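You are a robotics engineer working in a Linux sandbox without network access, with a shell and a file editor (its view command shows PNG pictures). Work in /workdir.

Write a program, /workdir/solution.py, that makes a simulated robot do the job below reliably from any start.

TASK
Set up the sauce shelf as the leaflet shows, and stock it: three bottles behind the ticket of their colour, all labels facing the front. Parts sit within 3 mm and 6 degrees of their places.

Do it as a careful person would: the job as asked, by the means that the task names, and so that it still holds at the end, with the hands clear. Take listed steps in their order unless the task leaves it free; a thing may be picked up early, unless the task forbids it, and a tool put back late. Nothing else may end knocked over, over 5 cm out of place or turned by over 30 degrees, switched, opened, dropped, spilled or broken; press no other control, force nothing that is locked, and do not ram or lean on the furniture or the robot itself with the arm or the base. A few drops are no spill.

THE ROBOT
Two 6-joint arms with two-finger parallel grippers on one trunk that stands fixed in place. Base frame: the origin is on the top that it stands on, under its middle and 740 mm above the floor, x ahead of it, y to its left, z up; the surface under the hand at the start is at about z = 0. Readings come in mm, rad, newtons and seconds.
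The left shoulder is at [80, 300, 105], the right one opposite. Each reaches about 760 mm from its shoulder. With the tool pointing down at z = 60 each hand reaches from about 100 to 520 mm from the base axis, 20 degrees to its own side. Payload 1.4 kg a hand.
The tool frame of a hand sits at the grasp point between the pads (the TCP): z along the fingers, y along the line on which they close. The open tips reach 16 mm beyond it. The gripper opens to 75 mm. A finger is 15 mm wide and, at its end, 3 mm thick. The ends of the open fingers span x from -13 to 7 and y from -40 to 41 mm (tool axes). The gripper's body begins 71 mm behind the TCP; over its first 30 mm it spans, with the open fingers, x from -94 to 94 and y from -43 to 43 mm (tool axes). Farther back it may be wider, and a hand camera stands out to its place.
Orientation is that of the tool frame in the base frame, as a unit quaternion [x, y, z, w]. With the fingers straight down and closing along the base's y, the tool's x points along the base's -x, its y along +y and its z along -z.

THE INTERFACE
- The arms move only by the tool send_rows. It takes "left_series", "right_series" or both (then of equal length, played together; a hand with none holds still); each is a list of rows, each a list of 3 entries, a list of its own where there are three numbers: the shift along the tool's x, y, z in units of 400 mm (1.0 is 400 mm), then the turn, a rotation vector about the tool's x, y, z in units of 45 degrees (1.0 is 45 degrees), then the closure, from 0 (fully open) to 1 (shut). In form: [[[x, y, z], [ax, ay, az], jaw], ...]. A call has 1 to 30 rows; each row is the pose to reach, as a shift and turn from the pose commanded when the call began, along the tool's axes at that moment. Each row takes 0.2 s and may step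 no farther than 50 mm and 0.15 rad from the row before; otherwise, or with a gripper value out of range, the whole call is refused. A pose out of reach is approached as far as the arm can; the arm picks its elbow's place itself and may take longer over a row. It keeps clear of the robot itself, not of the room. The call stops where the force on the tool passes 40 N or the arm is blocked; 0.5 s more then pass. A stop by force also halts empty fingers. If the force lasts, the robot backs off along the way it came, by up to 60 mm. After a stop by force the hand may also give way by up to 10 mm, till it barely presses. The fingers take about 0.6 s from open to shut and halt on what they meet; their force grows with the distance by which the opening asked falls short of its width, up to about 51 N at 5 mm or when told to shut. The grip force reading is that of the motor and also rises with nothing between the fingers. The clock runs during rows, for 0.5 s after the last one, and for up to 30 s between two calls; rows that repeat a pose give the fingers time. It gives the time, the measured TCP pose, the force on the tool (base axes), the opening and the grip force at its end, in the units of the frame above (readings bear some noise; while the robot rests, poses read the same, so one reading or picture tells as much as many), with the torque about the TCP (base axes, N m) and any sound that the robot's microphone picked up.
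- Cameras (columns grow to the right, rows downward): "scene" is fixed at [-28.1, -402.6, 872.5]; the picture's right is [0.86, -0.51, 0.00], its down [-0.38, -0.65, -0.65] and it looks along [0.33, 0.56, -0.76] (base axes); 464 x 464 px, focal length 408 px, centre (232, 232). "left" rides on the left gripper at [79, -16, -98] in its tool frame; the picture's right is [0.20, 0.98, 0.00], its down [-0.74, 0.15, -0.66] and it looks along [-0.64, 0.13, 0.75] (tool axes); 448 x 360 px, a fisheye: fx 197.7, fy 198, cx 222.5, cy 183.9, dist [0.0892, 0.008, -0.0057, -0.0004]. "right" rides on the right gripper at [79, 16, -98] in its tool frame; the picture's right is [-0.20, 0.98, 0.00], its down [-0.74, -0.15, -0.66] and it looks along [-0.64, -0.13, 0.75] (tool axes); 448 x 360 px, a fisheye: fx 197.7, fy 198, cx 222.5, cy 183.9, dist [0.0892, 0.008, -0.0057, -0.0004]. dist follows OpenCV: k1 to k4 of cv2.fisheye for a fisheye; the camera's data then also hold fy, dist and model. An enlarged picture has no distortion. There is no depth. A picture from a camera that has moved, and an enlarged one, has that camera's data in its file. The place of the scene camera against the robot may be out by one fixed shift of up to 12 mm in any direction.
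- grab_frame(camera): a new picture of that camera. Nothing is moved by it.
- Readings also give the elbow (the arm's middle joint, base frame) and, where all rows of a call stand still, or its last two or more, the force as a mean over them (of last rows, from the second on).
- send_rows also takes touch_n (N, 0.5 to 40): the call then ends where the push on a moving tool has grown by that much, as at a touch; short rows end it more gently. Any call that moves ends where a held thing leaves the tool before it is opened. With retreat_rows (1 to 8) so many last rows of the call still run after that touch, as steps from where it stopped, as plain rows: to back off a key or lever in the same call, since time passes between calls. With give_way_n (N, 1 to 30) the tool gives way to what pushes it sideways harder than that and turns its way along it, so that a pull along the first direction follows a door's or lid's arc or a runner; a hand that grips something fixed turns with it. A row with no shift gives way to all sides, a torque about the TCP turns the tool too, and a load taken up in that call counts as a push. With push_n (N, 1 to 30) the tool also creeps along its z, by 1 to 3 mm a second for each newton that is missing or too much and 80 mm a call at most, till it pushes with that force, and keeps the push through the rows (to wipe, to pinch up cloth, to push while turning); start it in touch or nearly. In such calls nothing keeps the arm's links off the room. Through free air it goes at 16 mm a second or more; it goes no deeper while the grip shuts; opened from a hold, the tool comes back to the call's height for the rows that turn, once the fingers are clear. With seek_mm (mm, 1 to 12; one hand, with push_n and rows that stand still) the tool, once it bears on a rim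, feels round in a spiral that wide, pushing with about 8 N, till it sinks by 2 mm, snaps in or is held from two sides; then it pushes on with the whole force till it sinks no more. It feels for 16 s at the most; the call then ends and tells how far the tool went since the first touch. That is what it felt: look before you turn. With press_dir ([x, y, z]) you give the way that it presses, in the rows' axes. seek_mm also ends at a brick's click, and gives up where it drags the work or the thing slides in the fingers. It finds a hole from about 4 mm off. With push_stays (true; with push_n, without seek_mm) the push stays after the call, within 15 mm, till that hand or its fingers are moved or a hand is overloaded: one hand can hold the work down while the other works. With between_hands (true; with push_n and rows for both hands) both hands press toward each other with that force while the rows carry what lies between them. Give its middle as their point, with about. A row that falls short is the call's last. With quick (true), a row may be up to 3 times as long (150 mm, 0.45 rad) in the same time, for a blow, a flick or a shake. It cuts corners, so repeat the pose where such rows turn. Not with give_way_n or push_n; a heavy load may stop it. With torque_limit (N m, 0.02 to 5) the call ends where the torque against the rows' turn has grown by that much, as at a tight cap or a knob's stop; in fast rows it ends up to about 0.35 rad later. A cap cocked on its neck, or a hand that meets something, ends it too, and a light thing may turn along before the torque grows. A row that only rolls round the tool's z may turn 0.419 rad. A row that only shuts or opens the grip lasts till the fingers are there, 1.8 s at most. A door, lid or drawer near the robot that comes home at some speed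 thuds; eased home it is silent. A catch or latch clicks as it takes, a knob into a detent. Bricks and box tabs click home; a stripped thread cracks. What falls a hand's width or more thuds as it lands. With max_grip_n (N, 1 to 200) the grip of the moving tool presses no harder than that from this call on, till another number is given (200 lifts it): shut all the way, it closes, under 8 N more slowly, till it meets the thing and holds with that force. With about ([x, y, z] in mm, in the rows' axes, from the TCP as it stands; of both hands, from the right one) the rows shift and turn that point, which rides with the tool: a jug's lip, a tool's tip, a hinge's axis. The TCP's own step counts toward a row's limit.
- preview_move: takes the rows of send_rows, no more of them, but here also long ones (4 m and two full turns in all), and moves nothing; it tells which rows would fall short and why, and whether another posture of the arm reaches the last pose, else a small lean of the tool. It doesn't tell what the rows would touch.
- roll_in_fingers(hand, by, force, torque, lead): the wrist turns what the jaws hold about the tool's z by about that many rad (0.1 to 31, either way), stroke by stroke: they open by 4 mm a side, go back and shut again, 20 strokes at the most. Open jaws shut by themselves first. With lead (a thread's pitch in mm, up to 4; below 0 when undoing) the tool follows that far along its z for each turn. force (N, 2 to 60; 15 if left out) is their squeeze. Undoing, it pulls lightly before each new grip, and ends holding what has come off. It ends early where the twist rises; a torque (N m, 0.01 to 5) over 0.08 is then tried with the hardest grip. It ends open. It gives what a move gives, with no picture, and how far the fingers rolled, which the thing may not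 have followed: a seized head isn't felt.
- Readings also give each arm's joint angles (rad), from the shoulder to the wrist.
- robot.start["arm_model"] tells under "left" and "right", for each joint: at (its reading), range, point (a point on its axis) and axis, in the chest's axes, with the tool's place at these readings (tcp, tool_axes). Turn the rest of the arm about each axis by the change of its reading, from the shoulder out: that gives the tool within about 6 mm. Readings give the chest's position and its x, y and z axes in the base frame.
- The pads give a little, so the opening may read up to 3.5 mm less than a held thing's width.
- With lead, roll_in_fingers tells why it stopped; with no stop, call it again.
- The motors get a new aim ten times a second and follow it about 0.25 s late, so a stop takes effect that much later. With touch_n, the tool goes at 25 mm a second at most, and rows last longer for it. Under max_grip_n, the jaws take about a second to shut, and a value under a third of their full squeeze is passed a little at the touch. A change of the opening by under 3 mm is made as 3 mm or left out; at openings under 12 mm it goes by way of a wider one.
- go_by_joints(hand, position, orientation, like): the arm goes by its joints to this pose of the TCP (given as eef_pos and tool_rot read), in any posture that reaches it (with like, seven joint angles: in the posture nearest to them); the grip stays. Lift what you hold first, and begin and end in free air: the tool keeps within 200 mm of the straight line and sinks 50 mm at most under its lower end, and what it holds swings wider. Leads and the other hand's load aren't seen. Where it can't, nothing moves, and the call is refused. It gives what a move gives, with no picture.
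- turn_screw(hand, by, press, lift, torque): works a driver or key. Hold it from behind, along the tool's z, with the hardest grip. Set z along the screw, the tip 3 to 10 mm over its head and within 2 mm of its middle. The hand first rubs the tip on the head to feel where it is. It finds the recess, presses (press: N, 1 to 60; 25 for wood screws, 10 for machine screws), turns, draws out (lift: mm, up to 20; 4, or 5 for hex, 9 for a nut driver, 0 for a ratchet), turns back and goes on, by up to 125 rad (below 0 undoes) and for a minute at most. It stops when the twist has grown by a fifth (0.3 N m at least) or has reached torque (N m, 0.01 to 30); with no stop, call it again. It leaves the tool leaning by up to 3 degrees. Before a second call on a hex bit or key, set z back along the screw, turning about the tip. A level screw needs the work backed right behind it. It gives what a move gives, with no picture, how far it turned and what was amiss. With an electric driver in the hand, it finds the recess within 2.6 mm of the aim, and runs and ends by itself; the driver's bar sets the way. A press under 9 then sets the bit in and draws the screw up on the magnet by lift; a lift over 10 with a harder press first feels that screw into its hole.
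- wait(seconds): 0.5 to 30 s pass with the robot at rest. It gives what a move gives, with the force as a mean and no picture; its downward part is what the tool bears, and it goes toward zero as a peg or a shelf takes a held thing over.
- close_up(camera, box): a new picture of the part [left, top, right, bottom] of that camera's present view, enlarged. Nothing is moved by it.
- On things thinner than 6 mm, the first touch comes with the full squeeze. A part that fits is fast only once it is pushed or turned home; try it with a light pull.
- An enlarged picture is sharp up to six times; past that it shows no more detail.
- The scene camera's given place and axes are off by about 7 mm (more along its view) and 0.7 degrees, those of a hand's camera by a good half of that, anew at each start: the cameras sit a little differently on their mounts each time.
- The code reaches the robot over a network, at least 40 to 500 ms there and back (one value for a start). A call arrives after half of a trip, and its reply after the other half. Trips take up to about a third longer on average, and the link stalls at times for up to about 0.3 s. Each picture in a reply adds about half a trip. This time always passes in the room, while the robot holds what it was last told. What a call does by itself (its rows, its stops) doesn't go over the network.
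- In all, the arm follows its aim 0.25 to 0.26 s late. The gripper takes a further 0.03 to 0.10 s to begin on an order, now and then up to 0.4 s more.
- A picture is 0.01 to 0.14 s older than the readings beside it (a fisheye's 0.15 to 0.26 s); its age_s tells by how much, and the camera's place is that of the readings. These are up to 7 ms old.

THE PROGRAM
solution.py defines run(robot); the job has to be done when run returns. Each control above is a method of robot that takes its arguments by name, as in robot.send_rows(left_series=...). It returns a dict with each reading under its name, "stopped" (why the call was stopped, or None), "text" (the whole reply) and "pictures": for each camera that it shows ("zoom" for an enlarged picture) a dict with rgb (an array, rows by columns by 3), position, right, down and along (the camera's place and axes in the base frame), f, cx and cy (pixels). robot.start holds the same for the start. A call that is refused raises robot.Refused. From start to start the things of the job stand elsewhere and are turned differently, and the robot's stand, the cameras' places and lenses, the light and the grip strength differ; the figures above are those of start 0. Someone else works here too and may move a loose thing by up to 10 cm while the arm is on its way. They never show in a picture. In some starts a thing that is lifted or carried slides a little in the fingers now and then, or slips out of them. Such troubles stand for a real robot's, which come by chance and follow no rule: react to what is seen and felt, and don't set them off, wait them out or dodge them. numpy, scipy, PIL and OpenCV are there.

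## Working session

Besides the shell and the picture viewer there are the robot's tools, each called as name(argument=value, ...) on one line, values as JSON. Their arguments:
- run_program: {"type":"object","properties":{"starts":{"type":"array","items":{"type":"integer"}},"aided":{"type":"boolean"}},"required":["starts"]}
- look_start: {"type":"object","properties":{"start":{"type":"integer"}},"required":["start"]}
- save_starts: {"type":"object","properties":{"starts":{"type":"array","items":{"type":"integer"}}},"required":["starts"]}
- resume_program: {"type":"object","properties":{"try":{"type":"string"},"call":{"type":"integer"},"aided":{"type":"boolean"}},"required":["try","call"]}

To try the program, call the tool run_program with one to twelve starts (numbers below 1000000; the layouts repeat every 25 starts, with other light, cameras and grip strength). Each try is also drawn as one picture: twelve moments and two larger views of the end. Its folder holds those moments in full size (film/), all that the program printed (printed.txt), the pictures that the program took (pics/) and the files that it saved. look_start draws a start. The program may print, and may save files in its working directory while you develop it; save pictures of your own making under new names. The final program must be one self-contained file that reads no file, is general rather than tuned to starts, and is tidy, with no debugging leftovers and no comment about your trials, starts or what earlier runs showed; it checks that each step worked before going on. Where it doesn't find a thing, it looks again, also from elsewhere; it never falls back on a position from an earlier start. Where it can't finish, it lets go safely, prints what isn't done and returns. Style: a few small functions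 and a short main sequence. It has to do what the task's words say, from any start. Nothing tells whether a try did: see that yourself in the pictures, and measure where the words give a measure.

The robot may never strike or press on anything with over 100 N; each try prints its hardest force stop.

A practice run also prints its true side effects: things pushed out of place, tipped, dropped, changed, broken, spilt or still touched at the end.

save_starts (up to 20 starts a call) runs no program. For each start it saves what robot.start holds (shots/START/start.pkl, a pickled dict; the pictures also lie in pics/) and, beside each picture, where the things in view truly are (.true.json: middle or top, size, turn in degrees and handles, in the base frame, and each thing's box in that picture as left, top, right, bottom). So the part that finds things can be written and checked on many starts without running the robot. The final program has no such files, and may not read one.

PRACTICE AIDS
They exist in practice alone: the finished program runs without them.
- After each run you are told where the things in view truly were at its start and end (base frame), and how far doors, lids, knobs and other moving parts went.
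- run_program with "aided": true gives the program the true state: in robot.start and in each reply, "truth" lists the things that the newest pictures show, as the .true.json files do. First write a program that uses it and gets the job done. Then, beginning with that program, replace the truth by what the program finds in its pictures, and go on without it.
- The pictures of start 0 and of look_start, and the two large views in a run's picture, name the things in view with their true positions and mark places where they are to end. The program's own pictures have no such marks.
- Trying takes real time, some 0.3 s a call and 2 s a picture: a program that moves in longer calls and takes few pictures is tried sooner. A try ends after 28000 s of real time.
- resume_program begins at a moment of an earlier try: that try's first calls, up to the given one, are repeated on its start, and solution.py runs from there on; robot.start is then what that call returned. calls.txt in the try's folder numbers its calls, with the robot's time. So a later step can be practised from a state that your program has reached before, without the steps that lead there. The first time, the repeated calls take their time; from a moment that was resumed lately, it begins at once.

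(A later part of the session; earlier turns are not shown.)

run_program(starts=[0,1,2,3,5,7,14,15], aided=true)

```text
start 0: the program ran to its end; ended at 1749 s after 806 calls; force stops 0; side effects: none; picture: runs/023_start0/film.png
truly, at the start (base frame, mm): shelf deck middle [288.0, 204.0, 18.0], turned -94.0 degrees; lane divider middle [387.0, 381.0, 48.0], turned 7.0 degrees; lane divider middle [382.0, 414.0, 48.0], turned 7.0 degrees; lane divider middle [378.0, 448.0, 48.0], turned 7.0 degrees; lane divider middle [373.0, 482.0, 48.0], turned 7.0 degrees; front fence middle [369.0, 516.0, 45.0], turned 7.0 degrees; back board middle [358.0, 601.0, 94.0], turned 7.0 degrees; header sign middle [364.0, 557.0, 30.0], turned 7.0 degrees; price ticket middle [186.0, -116.0, 30.0], turned -60.0 degrees; mild sauce bottle middle [305.0, -75.0, 59.0], turned -55.0 degrees; mild sauce bottle middle [452.0, 94.0, 59.0], turned -144.0 degrees; mild sauce bottle middle [607.0, -103.0, 59.0], turned -105.0 degrees; price ticket middle [108.0, 19.0, 30.0], turned -60.0 degrees; medium sauce bottle middle [305.0, -174.0, 59.0], turned -146.0 degrees; medium sauce bottle middle [392.0, -12.0, 59.0], turned -13.0 degrees; medium sauce bottle middle [469.0, 7.0, 59.0], turned -160.0 degrees
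truly, at the end (base frame, mm): shelf deck middle [288.0, 204.0, 18.0], turned -94.0 degrees; lane divider middle [301.0, 299.0, 53.0], turned -4.0 degrees; lane divider middle [297.0, 235.0, 53.0], turned -4.0 degrees; lane divider middle [293.0, 171.0, 53.0], turned -4.0 degrees; lane divider middle [288.0, 107.0, 53.0], turned -4.0 degrees; front fence middle [215.0, 209.0, 50.0], turned -94.0 degrees; back board middle [377.0, 197.0, 99.0], turned -94.0 degrees; header sign middle [375.0, 197.0, 197.0], turned -94.0 degrees; price ticket middle [200.0, 274.0, 47.0], turned -94.0 degrees; mild sauce bottle middle [303.0, 267.0, 95.0], turned -93.0 degrees; mild sauce bottle middle [354.0, 264.0, 95.0], turned -93.0 degrees; mild sauce bottle middle [250.0, 270.0, 95.0], turned -94.0 degrees; price ticket middle [196.0, 210.0, 47.0], turned -94.0 degrees; medium sauce bottle middle [349.0, 201.0, 95.0], turned -94.0 degrees; medium sauce bottle middle [247.0, 207.0, 95.0], turned -93.0 degrees; medium sauce bottle middle [298.0, 202.0, 95.0], turned -94.0 degrees
Setback: the right arm stopped short (held back)
Setback: the right arm stopped short (held back)
Setback: the deck is not where it was
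Setback: the deck is not where it was
Setback: the deck is not where it was
Setback: the deck is not where it was

start 1: the program ran to its end; ended at 1111 s after 583 calls; force stops 0; side effects: sauce hot is still touched; picture: runs/023_start1/film.png
truly, at the start (base frame, mm): shelf deck middle [286.0, 188.0, 18.0], turned -80.0 degrees; lane divider middle [315.0, 391.0, 48.0], turned -7.0 degrees; lane divider middle [319.0, 424.0, 48.0], turned -7.0 degrees; lane divider middle [323.0, 458.0, 48.0], turned -7.0 degrees; lane divider middle [327.0, 492.0, 48.0], turned -7.0 degrees; front fence middle [331.0, 527.0, 45.0], turned -7.0 degrees; back board middle [342.0, 611.0, 94.0], turned -7.0 degrees; header sign middle [336.0, 567.0, 30.0], turned -7.0 degrees; price ticket middle [164.0, -159.0, 30.0], turned -111.0 degrees; mild sauce bottle middle [305.0, -75.0, 59.0], turned -55.0 degrees; mild sauce bottle middle [387.0, 7.0, 59.0], turned -140.0 degrees; mild sauce bottle middle [571.0, -140.0, 59.0], turned -47.0 degrees; price ticket middle [221.0, -13.0, 30.0], turned -111.0 degrees; medium sauce bottle middle [296.0, -164.0, 59.0], turned -116.0 degrees; medium sauce bottle middle [387.0, -75.0, 59.0], turned -30.0 degrees; medium sauce bottle middle [469.0, 7.0, 59.0], turned -160.0 degrees
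truly, at the end (base frame, mm): shelf deck middle [286.0, 188.0, 18.0], turned -80.0 degrees; lane divider middle [277.0, 284.0, 53.0], turned 10.0 degrees; lane divider middle [288.0, 221.0, 53.0], turned 10.0 degrees; lane divider middle [299.0, 158.0, 53.0], turned 10.0 degrees; lane divider middle [311.0, 93.0, 53.0], turned 10.0 degrees; front fence middle [214.0, 175.0, 50.0], turned -80.0 degrees; back board middle [376.0, 203.0, 99.0], turned -80.0 degrees; header sign middle [380.0, 204.0, 197.0], turned -80.0 degrees; price ticket middle [184.0, 236.0, 47.0], turned -80.0 degrees; mild sauce bottle middle [305.0, -75.0, 59.0], turned -55.0 degrees; mild sauce bottle middle [336.0, 261.0, 95.0], turned -78.0 degrees; mild sauce bottle middle [571.0, -140.0, 59.0], turned -47.0 degrees; price ticket middle [195.0, 172.0, 47.0], turned -81.0 degrees; medium sauce bottle middle [346.0, 204.0, 95.0], turned -80.0 degrees; medium sauce bottle middle [387.0, -75.0, 59.0], turned -30.0 degrees; medium sauce bottle middle [469.0, 7.0, 59.0], turned -160.0 degrees
Setback: the left arm stopped short (stopped in row 7 (left hand): the held thing left the tool; the commanded pose is now the measured one)
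Setback: the black bottle did not come down
Setback: the right arm stopped short (held back)
Setback: the right arm stopped short (held back)
Setback: the deck is not where it was
Setback: the right arm stopped short (held back)
Setback: the deck is not where it was

start 2: the program ran to its end; ended at 1601 s after 822 calls; force stops 0; side effects: none; picture: runs/023_start2/film.png
truly, at the start (base frame, mm): shelf deck middle [375.0, 187.0, 18.0], turned -88.0 degrees; lane divider middle [307.0, 386.0, 48.0], turned 21.0 degrees; lane divider middle [294.0, 418.0, 48.0], turned 21.0 degrees; lane divider middle [282.0, 449.0, 48.0], turned 21.0 degrees; lane divider middle [269.0, 481.0, 48.0], turned 21.0 degrees; front fence middle [257.0, 513.0, 45.0], turned 21.0 degrees; back board middle [226.0, 593.0, 94.0], turned 21.0 degrees; header sign middle [242.0, 552.0, 30.0], turned 21.0 degrees; price ticket middle [232.0, -153.0, 30.0], turned -90.0 degrees; mild sauce bottle middle [305.0, -75.0, 59.0], turned -55.0 degrees; mild sauce bottle middle [387.0, 7.0, 59.0], turned -140.0 degrees; mild sauce bottle middle [590.0, -37.0, 59.0], turned -76.0 degrees; price ticket middle [232.0, 3.0, 30.0], turned -90.0 degrees; medium sauce bottle middle [172.0, -95.0, 59.0], turned -93.0 degrees; medium sauce bottle middle [387.0, -75.0, 59.0], turned -30.0 degrees; medium sauce bottle middle [473.0, 10.0, 59.0], turned -160.0 degrees
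truly, at the end (base frame, mm): shelf deck middle [375.0, 187.0, 18.0], turned -88.0 degrees; lane divider middle [380.0, 283.0, 53.0], turned 2.0 degrees; lane divider middle [382.0, 219.0, 53.0], turned 2.0 degrees; lane divider middle [384.0, 155.0, 53.0], turned 1.0 degrees; lane divider middle [386.0, 91.0, 53.0], turned 2.0 degrees; front fence middle [303.0, 184.0, 50.0], turned -88.0 degrees; back board middle [466.0, 189.0, 99.0], turned -88.0 degrees; header sign middle [471.0, 189.0, 197.0], turned -88.0 degrees; price ticket middle [281.0, 248.0, 47.0], turned -88.0 degrees; mild sauce bottle middle [383.0, 250.0, 95.0], turned -89.0 degrees; mild sauce bottle middle [434.0, 253.0, 95.0], turned -88.0 degrees; mild sauce bottle middle [333.0, 249.0, 95.0], turned -88.0 degrees; price ticket middle [283.0, 184.0, 47.0], turned -88.0 degrees; medium sauce bottle middle [331.0, 187.0, 95.0], turned -89.0 degrees; medium sauce bottle middle [437.0, 187.0, 95.0], turned -84.0 degrees; medium sauce bottle middle [386.0, 188.0, 95.0], turned -89.0 degrees
Setback: the left arm stopped short (stopped in row 8 (left hand): the held thing left the tool; the commanded pose is now the measured one)
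Setback: the left arm stopped short (held back)

start 3: the program ran to its end; ended at 140 s after 58 calls; force stops 0; side effects: none; picture: runs/023_start3/film.png
truly, at the start (base frame, mm): shelf deck middle [377.0, 269.0, 18.0], turned -175.0 degrees; lane divider middle [283.0, 475.0, 48.0], turned 29.0 degrees; lane divider middle [266.0, 505.0, 48.0], turned 29.0 degrees; lane divider middle [250.0, 535.0, 48.0], turned 29.0 degrees; lane divider middle [234.0, 565.0, 48.0], turned 29.0 degrees; front fence middle [217.0, 595.0, 45.0], turned 29.0 degrees; back board middle [176.0, 670.0, 94.0], turned 29.0 degrees; header sign middle [197.0, 631.0, 30.0], turned 29.0 degrees; price ticket middle [219.0, -92.0, 30.0], turned -92.0 degrees; mild sauce bottle middle [305.0, 25.0, 59.0], turned -55.0 degrees; mild sauce bottle middle [387.0, 107.0, 59.0], turned -140.0 degrees; mild sauce bottle middle [462.0, -76.0, 59.0], turned -80.0 degrees; price ticket middle [225.0, 64.0, 30.0], turned -92.0 degrees; medium sauce bottle middle [297.0, -57.0, 59.0], turned -99.0 degrees; medium sauce bottle middle [387.0, 25.0, 59.0], turned -30.0 degrees; medium sauce bottle middle [469.0, 107.0, 59.0], turned -160.0 degrees
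truly, at the end (base frame, mm): shelf deck middle [377.0, 269.0, 18.0], turned -175.0 degrees; lane divider middle [283.0, 475.0, 48.0], turned 29.0 degrees; lane divider middle [266.0, 505.0, 48.0], turned 29.0 degrees; lane divider middle [250.0, 535.0, 48.0], turned 29.0 degrees; lane divider middle [234.0, 565.0, 48.0], turned 29.0 degrees; front fence middle [217.0, 595.0, 45.0], turned 29.0 degrees; back board middle [176.0, 670.0, 94.0], turned 29.0 degrees; header sign middle [197.0, 631.0, 30.0], turned 29.0 degrees; price ticket middle [219.0, -92.0, 30.0], turned -92.0 degrees; mild sauce bottle middle [305.0, 25.0, 59.0], turned -55.0 degrees; mild sauce bottle middle [387.0, 107.0, 59.0], turned -140.0 degrees; mild sauce bottle middle [462.0, -76.0, 59.0], turned -80.0 degrees; price ticket middle [225.0, 64.0, 30.0], turned -92.0 degrees; medium sauce bottle middle [297.0, -57.0, 59.0], turned -99.0 degrees; medium sauce bottle middle [387.0, 25.0, 59.0], turned -30.0 degrees; medium sauce bottle middle [469.0, 107.0, 59.0], turned -160.0 degrees

start 5: the program ran to its end; ended at 2054 s after 993 calls; force stops 0; side effects: none; picture: runs/023_start5/film.png
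truly, at the start (base frame, mm): shelf deck middle [383.0, 190.0, 18.0], turned 75.0 degrees; lane divider middle [229.0, 372.0, 48.0], turned 6.0 degrees; lane divider middle [225.0, 405.0, 48.0], turned 6.0 degrees; lane divider middle [222.0, 439.0, 48.0], turned 6.0 degrees; lane divider middle [219.0, 473.0, 48.0], turned 6.0 degrees; front fence middle [215.0, 508.0, 45.0], turned 6.0 degrees; back board middle [207.0, 593.0, 94.0], turned 6.0 degrees; header sign middle [211.0, 549.0, 30.0], turned 6.0 degrees; price ticket middle [115.0, -40.0, 30.0], turned -109.0 degrees; mild sauce bottle middle [305.0, -75.0, 59.0], turned -55.0 degrees; mild sauce bottle middle [387.0, 7.0, 59.0], turned -140.0 degrees; mild sauce bottle middle [511.0, -164.0, 59.0], turned -48.0 degrees; price ticket middle [167.0, 107.0, 30.0], turned -109.0 degrees; medium sauce bottle middle [307.0, -190.0, 59.0], turned 0.0 degrees; medium sauce bottle middle [387.0, -75.0, 59.0], turned -30.0 degrees; medium sauce bottle middle [469.0, 7.0, 59.0], turned -160.0 degrees
truly, at the end (base frame, mm): shelf deck middle [383.0, 190.0, 18.0], turned 75.0 degrees; lane divider middle [351.0, 99.0, 53.0], turned -15.0 degrees; lane divider middle [401.0, 285.0, 53.0], turned -15.0 degrees; lane divider middle [385.0, 223.0, 53.0], turned -15.0 degrees; lane divider middle [368.0, 161.0, 53.0], turned -15.0 degrees; front fence middle [454.0, 171.0, 50.0], turned -105.0 degrees; back board middle [295.0, 214.0, 99.0], turned -105.0 degrees; header sign middle [293.0, 215.0, 197.0], turned 75.0 degrees; price ticket middle [456.0, 104.0, 47.0], turned 75.0 degrees; mild sauce bottle middle [358.0, 133.0, 95.0], turned 76.0 degrees; mild sauce bottle middle [408.0, 116.0, 95.0], turned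 74.0 degrees; mild sauce bottle middle [307.0, 143.0, 95.0], turned 74.0 degrees; price ticket middle [473.0, 166.0, 47.0], turned 75.0 degrees; medium sauce bottle middle [374.0, 194.0, 95.0], turned 79.0 degrees; medium sauce bottle middle [324.0, 206.0, 95.0], turned 80.0 degrees; medium sauce bottle middle [423.0, 177.0, 95.0], turned 74.0 degrees
Setback: the deck is not where it was
Setback: the deck is not where it was
Setback: the deck is not where it was
Setback: the deck is not where it was
Setback: the black bottle has moved
Setback: the deck is not where it was

start 7: the program ran to its end; ended at 1919 s after 918 calls; force stops 0; side effects: sauce header is still touched; picture: runs/023_start7/film.png
truly, at the start (base frame, mm): shelf deck middle [358.0, 380.0, 18.0], turned -90.0 degrees; lane divider middle [229.0, 532.0, 48.0], turned 5.0 degrees; lane divider middle [226.0, 566.0, 48.0], turned 5.0 degrees; lane divider middle [224.0, 600.0, 48.0], turned 5.0 degrees; lane divider middle [221.0, 634.0, 48.0], turned 5.0 degrees; front fence middle [218.0, 669.0, 45.0], turned 5.0 degrees; back board middle [211.0, 754.0, 94.0], turned 5.0 degrees; header sign middle [215.0, 710.0, 30.0], turned 5.0 degrees; price ticket middle [111.0, 64.0, 30.0], turned -98.0 degrees; mild sauce bottle middle [305.0, 118.0, 59.0], turned -59.0 degrees; mild sauce bottle middle [387.0, 207.0, 59.0], turned -140.0 degrees; mild sauce bottle middle [472.0, 20.0, 59.0], turned -77.0 degrees; medium sauce bottle middle [306.0, 14.0, 59.0], turned -101.0 degrees; medium sauce bottle middle [390.0, 126.0, 59.0], turned -25.0 degrees; medium sauce bottle middle [486.0, 201.0, 59.0], turned -168.0 degrees; price ticket middle [122.0, 142.0, 30.0],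 turned -98.0 degrees
truly, at the end (base frame, mm): shelf deck middle [357.0, 378.0, 18.0], turned -91.0 degrees; lane divider middle [365.0, 476.0, 53.0], turned -1.0 degrees; lane divider middle [365.0, 410.0, 53.0], turned -1.0 degrees; lane divider middle [364.0, 346.0, 53.0], turned -1.0 degrees; lane divider middle [363.0, 282.0, 53.0], turned -1.0 degrees; front fence middle [218.0, 669.0, 45.0], turned 5.0 degrees; back board middle [448.0, 377.0, 99.0], turned -91.0 degrees; header sign middle [446.0, 379.0, 213.0], turned -90.0 degrees; price ticket middle [111.0, 64.0, 30.0], turned -98.0 degrees; mild sauce bottle middle [305.0, 118.0, 59.0], turned -59.0 degrees; mild sauce bottle middle [387.0, 207.0, 59.0], turned -140.0 degrees; mild sauce bottle middle [472.0, 20.0, 59.0], turned -77.0 degrees; price ticket middle [132.0, 219.0, 30.0], turned -98.0 degrees; medium sauce bottle middle [306.0, 14.0, 59.0], turned -101.0 degrees; medium sauce bottle middle [390.0, 126.0, 59.0], turned -25.0 degrees; medium sauce bottle middle [486.0, 201.0, 59.0], turned -168.0 degrees
Setback: the board did not go in
Setback: the board did not go in
Setback: the board did not go in
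Setback: the board did not go in
Setback: the deck is not where it was
Setback: the header did not go in
Setback: no way was found to bring the header to its place
Setback: no way was found to bring the header to its place
Setback: no way was found to bring the header to its place

start 14: the program ran to its end; ended at 1238 s after 768 calls; force stops 0; side effects: none; picture: runs/023_start14/film.png
truly, at the start (base frame, mm): shelf deck middle [374.0, 282.0, 18.0], turned -3.0 degrees; lane divider middle [382.0, 468.0, 48.0], turned 16.0 degrees; lane divider middle [372.0, 500.0, 48.0], turned 16.0 degrees; lane divider middle [363.0, 533.0, 48.0], turned 16.0 degrees; lane divider middle [353.0, 566.0, 48.0], turned 16.0 degrees; front fence middle [343.0, 599.0, 45.0], turned 16.0 degrees; back board middle [319.0, 681.0, 94.0], turned 16.0 degrees; header sign middle [332.0, 639.0, 30.0], turned 16.0 degrees; price ticket middle [102.0, 63.0, 30.0], turned -103.0 degrees; mild sauce bottle middle [305.0, 25.0, 59.0], turned -55.0 degrees; mild sauce bottle middle [387.0, 107.0, 59.0], turned -140.0 degrees; mild sauce bottle middle [521.0, -68.0, 59.0], turned -107.0 degrees; price ticket middle [139.0, 215.0, 30.0], turned -103.0 degrees; medium sauce bottle middle [303.0, -91.0, 59.0], turned -107.0 degrees; medium sauce bottle middle [387.0, 25.0, 59.0], turned -30.0 degrees; medium sauce bottle middle [472.0, 114.0, 59.0], turned -162.0 degrees
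truly, at the end (base frame, mm): shelf deck middle [374.0, 282.0, 18.0], turned -3.0 degrees; lane divider middle [406.0, 288.0, 53.0], turned -93.0 degrees; lane divider middle [342.0, 292.0, 53.0], turned -93.0 degrees; lane divider middle [278.0, 295.0, 53.0], turned -93.0 degrees; lane divider middle [470.0, 284.0, 53.0], turned 87.0 degrees; front fence middle [370.0, 209.0, 50.0], turned -3.0 degrees; back board middle [379.0, 373.0, 99.0], turned -3.0 degrees; header sign middle [379.0, 377.0, 197.0], turned -3.0 degrees; price ticket middle [304.0, 193.0, 47.0], turned -3.0 degrees; mild sauce bottle middle [315.0, 347.0, 95.0], turned -3.0 degrees; mild sauce bottle middle [310.0, 295.0, 95.0], turned -4.0 degrees; mild sauce bottle middle [308.0, 240.0, 95.0], turned -2.0 degrees; price ticket middle [368.0, 189.0, 47.0], turned -4.0 degrees; medium sauce bottle middle [379.0, 343.0, 95.0], turned -4.0 degrees; medium sauce bottle middle [378.0, 292.0, 95.0], turned -4.0 degrees; medium sauce bottle middle [376.0, 235.0, 95.0], turned -7.0 degrees
Setback: no way was found to bring the fence to its place

start 15: the program ran to its end; ended at 1313 s after 674 calls; force stops 0; side effects: sauce mild is still touched; picture: runs/023_start15/film.png
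truly, at the start (base frame, mm): shelf deck middle [346.0, 179.0, 18.0], turned 93.0 degrees; lane divider middle [250.0, 375.0, 48.0], turned -16.0 degrees; lane divider middle [260.0, 408.0, 48.0], turned -16.0 degrees; lane divider middle [269.0, 440.0, 48.0], turned -16.0 degrees; lane divider middle [278.0, 473.0, 48.0], turned -16.0 degrees; front fence middle [288.0, 507.0, 45.0], turned -16.0 degrees; back board middle [311.0, 588.0, 94.0], turned -16.0 degrees; header sign middle [299.0, 546.0, 30.0], turned -16.0 degrees; price ticket middle [190.0, -179.0, 30.0], turned -91.0 degrees; mild sauce bottle middle [305.0, -75.0, 59.0], turned -55.0 degrees; mild sauce bottle middle [387.0, 7.0, 59.0], turned -140.0 degrees; mild sauce bottle middle [533.0, -177.0, 59.0], turned -79.0 degrees; price ticket middle [192.0, -23.0, 30.0], turned -91.0 degrees; medium sauce bottle middle [304.0, -183.0, 59.0], turned -107.0 degrees; medium sauce bottle middle [387.0, -75.0, 59.0], turned -30.0 degrees; medium sauce bottle middle [469.0, 7.0, 59.0], turned -160.0 degrees
truly, at the end (base frame, mm): shelf deck middle [346.0, 179.0, 18.0], turned 93.0 degrees; lane divider middle [337.0, 211.0, 53.0], turned 3.0 degrees; lane divider middle [340.0, 147.0, 53.0], turned 3.0 degrees; lane divider middle [343.0, 83.0, 53.0], turned 3.0 degrees; front fence middle [419.0, 183.0, 50.0], turned -87.0 degrees; back board middle [257.0, 174.0, 99.0], turned -87.0 degrees; header sign middle [257.0, 174.0, 197.0], turned 93.0 degrees; price ticket middle [441.0, 119.0, 47.0], turned 93.0 degrees; mild sauce bottle middle [290.0, 112.0, 95.0], turned 91.0 degrees; mild sauce bottle middle [378.0, 117.0, 161.0], turned 94.0 degrees; mild sauce bottle middle [533.0, -177.0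, 59.0], turned -79.0 degrees; price ticket middle [439.0, 184.0, 47.0], turned 93.0 degrees; medium sauce bottle middle [285.0, 178.0, 95.0], turned 90.0 degrees; medium sauce bottle middle [387.0, -75.0, 59.0], turned -30.0 degrees; medium sauce bottle middle [339.0, 176.0, 95.0], turned 93.0 degrees; price ticket middle [435.0, 248.0, 47.0], turned 93.0 degrees
Setback: the deck is not where it was
Setback: the deck is not where it was
Setback: the deck is not where it was
Setback: the deck is not where it was
Setback: the deck is not where it was
Setback: the deck is not where it was
Setback: the deck is not where it was
```

```bash
cd /workdir && wc -l src/*.py && ls runs | tail -20
```

```text
    89 src/belief.py
   200 src/body.py
   158 src/geo.py
   229 src/handle.py
   144 src/job.py
    79 src/label.py
   163 src/motion.py
   252 src/plan.py
   142 src/room.py
   143 src/shapes.py
   264 src/sight.py
   272 src/survey.py
  2135 total
019_start22
019_start3
019_start4
019_start7
020_start0
020_start1
020_start18
020_start3
020_start4
020_start9
021_start4
022_start4
023_start0
023_start1
023_start14
023_start15
023_start2
023_start3
023_start5
023_start7
```

```bash
cd /workdir && cat src/job.py src/handle.py
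```

```text
from handle import *

Goal = namedtuple("Goal", "name places")


def on_deck(cell, name, x, y, *yaws):
    return Goal(name, [Place(cell.deck, flat(x, y, rad(yaw), DECK_TOP)) for yaw in yaws])


def steps_of(cell):
    """The leaflet's steps; the goals within a step may be reached in any order."""
    yield [on_deck(cell, "divider", x, DIVIDER_Y, -90, 90) for x in DIVIDER_X]
    yield [on_deck(cell, "board", 0, BOARD_Y, 0, 180)]
    yield [Goal("header", [Place(board, flat(0, 0, np.pi * (board.local[0, 0] < 0), 2 * BOARD.boxes[0, 5] - POCKET))
                           for board in cell.named("board")])]
    yield [on_deck(cell, "fence", 0, FENCE_Y, 0, 180)]
    yield [on_deck(cell, colour + " ticket", x, TICKET_Y, 0) for colour, x in LANES.items()]
    for y in ROWS_Y:
        yield [on_deck(cell, colour + " bottle", x, y, 0) for colour, x in LANES.items()]


def fills(thing, goal, mm=2.8, degrees=5.0):
    return thing.shape.name == goal.name and any(
        thing.parent is place.parent and not moved(place.local, thing.on_parent, mm, degrees) for place in goal.places)


def unfilled(cell, goals):
    """The goals that are still open; a thing that has been set there again and again may sit less exactly."""
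    return [goal for goal in goals
            if not any(fills(t, goal, *np.array([2.8, 5.0]) * max(1, t.placings)) for t in cell.things)]


def candidates(cell, goal):
    """The things that could fill a goal: one in a hand, else one nearly there, else one that is on its way."""
    things, loads = cell.named(goal.name), [arm.held for arm in cell.arms.values() if arm.held]
    if loads:
        return [t for t in things if t in loads]
    spare = [t for t in things if t.parent is not cell.deck or kind(t) == "ticket"]
    return [t for t in things if fills(t, goal, 20, 180)] or [t for t in spare if t.relays] or spare


def find_label(cell, bottle):
    """Looks at a bottle from one side after another until its label has been read."""
    point = middle_of(bottle)
    for angle in rad([0, 70, -70, 130, -130, 180]):
        arm, side = nearest_arm(cell, point - [0, 80, 0]), turn(2, angle)[:, 0]

        def liking(Q, rays):
            return rays @ side - 3 * abs(rays[:, 2] + 0.6) + 2 * in_sight(cell, point, point - 200 * rays, bottle)

        if not bottle.labelled and look_from(cell, arm, point, 200, liking):
            glance(cell, arm, bottle)


def choose(cell, goals, luck):
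    """The thing to move next and its legs. A load that can't go on goes back."""
    options = []
    for goal in goals:
        for thing in candidates(cell, goal):
            if is_round(thing.shape) and not isinstance(thing.parent, Arm):
                find_label(cell, thing)
            options.append((thing, plan(cell, thing, goal.places, thing.relays < 3, luck)))
    if not any(legs for _, legs in options):
        options = [(arm.held, plan(cell, arm.held, [arm.held.home], False)) for arm in cell.arms.values() if arm.held]
    options = [(thing, legs) for thing, legs in options if legs]
    if not options:
        raise Setback(f"no way was found to bring the {goals[0].name} to its place")
    return max(options, key=lambda option: worth(option[1]) + option[0].relays)


def find_dropped(cell, arm):
    """Looks for a load that has left the fingers."""
    thing, arm.held = arm.held, None
    if is_round(thing.shape):
        thing.put(None, flat(*thing.T[:2, 3], 0), on_bench(20, 1))
        return find_again(cell, thing)
    thing.put(*thing.home, SEATED)
    if not (look_from(cell, arm, middle_of(thing)) and view_block(cell, arm, thing.parent) and glance(cell, arm, thing)):
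        cell.remove(thing)


def back_off(cell, arm):
    """Takes a hand up and out of whatever it has met."""
    if not arm.held:
        grip(cell, arm, np.clip(arm.gap + 12, arm.opening, 75))
    if room_of(cell, arm)(arm.q[None])[0] < 6:
        heights = [h for h in (45, 30, 15) if arm.ik(raised(arm.T, h))[1] > 0]
        glide(cell, arm, raised(arm.T, max(heights, default=5)), mm=8.0)


def recover(cell, trouble):
    """Gets the arms clear after a setback, and finds out where things are now."""
    print("Setback:", trouble)
    for arm in sorted(cell.arms.values(), key=lambda arm: arm.held is not None):
        with contextlib.suppress(Setback):
            back_off(cell, arm)
            if arm.held and not holding(arm):
                find_dropped(cell, arm)
            if not arm.held:
                park(cell, arm)
    if isinstance(trouble, Missing):
        with contextlib.suppress(Setback):
            find_again(cell, trouble.thing)


def do_step(cell, goals):
    """Fills the goals, the easiest first."""
    setbacks = 0
    while unfilled(cell, goals):
        try:
            thing, legs = choose(cell, unfilled(cell, goals), min(0.2 * setbacks, 0.6))
            move(cell, thing, legs)
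            thing.relays += len(legs) > 1 or legs[0].put.place is thing.home
            thing.placings += any(fills(thing, goal, 20, 180) for goal in goals)
        except Setback as trouble:
            setbacks += 1
            if setbacks > 4 + len(goals):
                raise
            recover(cell, trouble)


def review(cell):
    """Looks the shelf over from two sides."""
    point = at(cell.deck.T, (0, 0, 100))
    for angle in (-0.6, 0.6):
        arm, ahead = nearest_arm(cell, point), cell.deck.T[:3, :3] @ turn(2, angle)[:, 1]
        if look_from(cell, arm, point, 280, lambda Q, rays: 2 * rays @ ahead - rays[:, 2]) and view_block(cell, arm, cell.deck):
            picture = cell.zoom(arm.side, np.vstack([corners_of(thing) for thing in cell.family(cell.deck)]))
            for thing in cell.family(cell.deck)[1:]:
                glance(cell, arm, thing, picture)


def set_up(cell):
    for goals in steps_of(cell):
        do_step(cell, goals)
    review(cell)
    for arm in cell.arms.values():
        park(cell, arm)


def run(robot):
    cell = Cell(robot)
    survey(cell)
    set_up(cell)
from plan import *

CLOSING = spread((0.5, 2.0, 0.5), (2.0, 0.5, 2.0))
SLIDE = spread((5.0, 0.2, 5.0), (0.3, 4.0, 0.3))
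SHOVED = np.diag(spread((6, 6, 0), (0, 0, 2.5)))
UNSEATED = np.diag(spread((0.5, 0.5, 4.0), (2.0, 2.0, 0.2)))
BESIDE = sorted(itertools.product((0, 2.5, -2.5, 5, -5), (0, 0.8, -0.8, 1.6, -1.6)), key=lambda p: np.hypot(p[0], 3.3 * p[1]))


class Missing(Setback):
    """A thing, or the block that it sits on, is not seen where it was."""

    def __init__(self, thing):
        while isinstance(thing.parent, Frame):
            thing = thing.parent
        super().__init__(f"the {thing.shape.name} is not where it was")
        self.thing = thing


def in_tool_axes(thing, sigma):
    """A doubt about a held thing that is given in the axes of the tool."""
    return adjoint(inv(thing.on_parent)) * sigma


def slack_of(thing):
    """How a thing may have shifted unseen."""
    if isinstance(thing.parent, Arm):
        return in_tool_axes(thing, SLIDE)
    return SHOVED if is_round(thing.shape) or not thing.parent else UNSEATED


def glance(cell, arm, thing, picture=None):
    """Locates a thing in an enlarged picture; tells whether it was found."""
    picture = picture or cell.zoom(arm.side, corners_of(thing))
    found = cell.locate(picture, thing, slack=slack_of(thing), count=14)
    if found and is_round(thing.shape):
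        read_label(cell, picture, thing)
    return found


def view_block(cell, arm, block):
    """Locates a thing with all that sits on it in a whole picture."""
    return cell.locate(cell.snap(arm.side), block, whole=True, slack=slack_of(block))


def moved(before, now, mm, degrees):
    off = untwist(inv(before) @ now)
    return norm(off[:3]) > mm or norm(off[3:]) > rad(degrees)


def holding(arm):
    """Whether the fingers stand as far apart as the grasp asks; on a cap they may rest on the shoulder at first."""
    width = arm.grasp.width
    return max(width - 4.5, 1.2) < arm.gap < width + (6.0 if width > 30 else 2.5)


def approach(cell, thing, hold):
    """Goes to a thing, makes sure of where it is and puts the open fingers round it."""
    arm, planned = hold.arm, thing.T
    arm.opening = opening_for(thing, hold.grasp, False)
    travel(cell, arm, arm.ik(planned @ hold.outside)[0])
    seen = isinstance(thing.parent, Frame) and view_block(cell, arm, thing.parent)
    if not glance(cell, arm, thing) and not seen:
        raise Missing(thing)
    if moved(planned, thing.T, 14, 12):
        raise Setback(f"the {thing.shape.name} has moved")
    tool = thing.T @ hold.way[-1] @ hold.grasp.tool
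    glide(cell, arm, thing.T @ hold.outside, tool, mm=10.0)
    settle(cell, arm, tool, within=2.0, tries=2)


def pick_up(cell, thing, hold):
    """Takes hold of a thing; returns where it was."""
    arm = hold.arm
    approach(cell, thing, hold)
    start, arm.grasp = thing.T, hold.grasp
    grip(cell, arm, 0)
    if not holding(arm):
        grip(cell, arm, opening_for(thing, hold.grasp, False))
        glide(cell, arm, start @ hold.outside)
        raise Setback(f"the fingers did not close well on the {thing.shape.name}")
    if not isinstance(thing.parent, Arm):
        thing.home = place_of(thing)
    arm.held = thing
    thing.move_onto(arm)
    # The pads centre the thing between them and lay it flat.
    thing.doubt(in_tool_axes(thing, CLOSING))
    centred = twist(untwist(thing.local @ hold.grasp.tool) * [1, 0, 1, 0, 1, 0]) @ inv(hold.grasp.tool)
    cell.belief.pin(arm, thing, centred, (adjoint(centred) / spread(0.4, 0.5)[:, None])[1::2])
    return start


def lift_out(cell, arm, start, hold):
    """Draws the load out of its place; if it jams, it is set back."""
    thing = arm.held
    steps = start @ hold.way[::-1] @ inv(thing.on_parent)
    for T in steps[1:-1]:
        glide(cell, arm, T, mm=7.0)
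        if T[2, 3] - arm.T[2, 3] > 5:
            nudge(cell, arm, T)
        if T[2, 3] - arm.T[2, 3] > 5:
            glide(cell, arm, steps[0], mm=7.0)
            let_go(cell, hold)
            raise Setback(f"the {thing.shape.name} jams")
    glide(cell, arm, steps[-1])


def tool_for(arm, hold, height, beside=(0, 0)):
    """The tool's pose that has its load so high over its place, leaning as on its way."""
    foot = pose(feet_of(arm.held).mean(0))
    steps = inv(foot) @ hold.way[::-1] @ foot
    lean = np.interp(height, steps[:, 2, 3], np.arcsin(steps[:, 2, 1]))
    return pose_of(hold.place) @ foot @ pose((*beside, height), turn(0, lean)) @ inv(foot) @ inv(arm.held.on_parent)


def feet_off(thing, place):
    """How far the thing's feet are from where they belong, in the axes of the place."""
    return carry(inv(pose_of(place)) @ thing.T, feet_of(thing)) - feet_of(thing)


def look_at_feet(cell, arm, hold):
    """Locates the load and what it goes onto in one picture."""
    thing, parent, feet = arm.held, hold.place.parent, feet_of(arm.held)
    around = feet.mean(0) + [(x, y, 0) for x in (-55, 55) for y in (-35, 35)]
    points = np.vstack([feet, feet + (0, 0, 118 if is_round(thing.shape) else 45), around])
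    picture = cell.zoom(arm.side, np.vstack([carry(T, points) for T in (thing.T, pose_of(hold.place))]))
    cell.locate(picture, parent, whole=True, slack=UNSEATED if parent.parent else None)
    glance(cell, arm, thing, picture)


def lower(cell, arm, hold, start, end):
    """Shifts the command down the load's way; the soft joints turn what is left of it into a light push."""
    Q = arm.ik(np.array([tool_for(arm, hold, height) for height in np.linspace(start, end, 3 + int(abs(start - end) / 3))]))[0]
    play(cell, arm, arm.command + Q[1:] - Q[0])


def insert(cell, arm, hold):
    """Lowers a plate into its slots, or the header onto the board; if it bears on the rim, it is tried again."""
    thing, depth, trim = arm.held, depth_at(arm.held, hold.place), 0.0
    hover, top = depth + 2.5, depth + min(14, hold.way[0, 2, 3] - depth + 2)
    for attempt, beside in enumerate(BESIDE[:1] * 2 + BESIDE):
        for again in range(3):
            trim = swoop(cell, arm, tool_for(arm, hold, top, beside), tool_for(arm, hold, hover, beside), trim)
            if not again and (attempt < 3 or attempt % 4 == 0):
                look_at_feet(cell, arm, hold)
            if (abs(feet_off(thing, hold.place) - (*beside, hover)) < (1.2, 0.6, 2.2)).all():
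                break
        lower(cell, arm, hold, feet_off(thing, hold.place)[:, 2].max(), depth - 9)
        if feet_off(thing, hold.place)[:, 2].max() < depth - 4.5:
            lower(cell, arm, hold, depth - 9, -2.0)
            look_at_feet(cell, arm, hold)
            if (abs(feet_off(thing, hold.place)) < (4, 3, 0.45 * depth)).all():
                return
            glide(cell, arm, *(tool_for(arm, hold, height) for height in (depth - 7, hover + 4)), mm=7.0)
    raise Setback(f"the {thing.shape.name} did not go in")


def stand(cell, arm, hold):
    """Lowers a bottle until it stands."""
    thing = arm.held
    for _ in range(3 if hold.place.parent else 0):
        look_at_feet(cell, arm, hold)
        if abs(feet_off(thing, hold.place)[:, :2]).max() < 1.2:
            break
        settle(cell, arm, tool_for(arm, hold, 5.0), carry(thing.on_parent, feet_of(thing)), 1.0, 3)
    glide(cell, arm, tool_for(arm, hold, -4.0), mm=3.0)
    if feet_off(thing, hold.place)[:, 2].mean() > 5:
        raise Setback(f"the {thing.shape.name} did not come down")


def bring_over(cell, hold):
    """Carries the load to where its way into a place starts, and looks at it there."""
    arm, thing, parent = hold.arm, hold.arm.held, hold.place.parent
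    planned, before = pose_of(hold.place), thing.on_parent
    travel(cell, arm, arm.ik(planned @ hold.way[0] @ inv(before))[0])
    if parent and not view_block(cell, arm, parent):
        if view_block(cell, arm, parent.parent or parent) is False:
            raise Missing(parent)
    glance(cell, arm, thing)
    if not holding(arm) or moved(before, thing.on_parent, 14, 10) or moved(planned, pose_of(hold.place), 14, 6):
        raise Setback(f"the {thing.shape.name} or its place has shifted")


def open_and_leave(cell, thing, hold):
    arm = hold.arm
    outside = arm.T @ inv(hold.way[-1] @ hold.grasp.tool) @ hold.outside
    arm.held = None
    play(cell, arm, [arm.read])
    grip(cell, arm, opening_for(thing, hold.grasp, True))
    glide(cell, arm, outside, mm=10.0)


def let_go(cell, hold):
    """Leaves the load in its place and looks at how it sits."""
    arm, thing, place = hold.arm, hold.arm.held, hold.place
    if is_round(thing.shape):
        local = inv(place.parent.T) @ thing.T if place.parent else thing.T
        thing.put(place.parent, flat(*local[:2, 3], yaw_of(local), place.local[2, 3]), spread((1.5, 1.5, 0.5), (0.1, 0.1, 1.5)))
    else:
        thing.put(*place, spread((0.5, 0.5, 0.3), (2.0, 0.2, 0.3)))
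    open_and_leave(cell, thing, hold)
    if place.parent:
        cell.locate(cell.snap(arm.side), place.parent)
    glance(cell, arm, thing)


def put_down(cell, hold):
    """Sets the load in its place."""
    arm, thing, place = hold.arm, hold.arm.held, hold.place
    bring_over(cell, hold)
    clear = [step for step in hold.way if at(step, feet_of(thing).mean(0))[2] > feet_of(thing)[0, 2] + depth_at(thing, place)]
    glide(cell, arm, *pose_of(place) @ np.array(clear) @ inv(thing.on_parent), mm=10.0)
    (stand if is_round(thing.shape) else insert)(cell, arm, hold)
    let_go(cell, hold)


def move(cell, thing, legs):
    """Carries out the first of the legs, and the second too if the thing is handed over between them."""
    pick, put = legs[0]
    park(cell, cell.other(pick.arm))
    if not pick.arm.held:
        lift_out(cell, pick.arm, pick_up(cell, thing, pick), pick)
    if len(legs) > 1 and kind(thing) not in ("bottle", "ticket"):
        bring_over(cell, put)
        pick_up(cell, thing, legs[1].pick)
        open_and_leave(cell, thing, put)
        park(cell, put.arm)
        put = legs[1].put
    put_down(cell, put)
```

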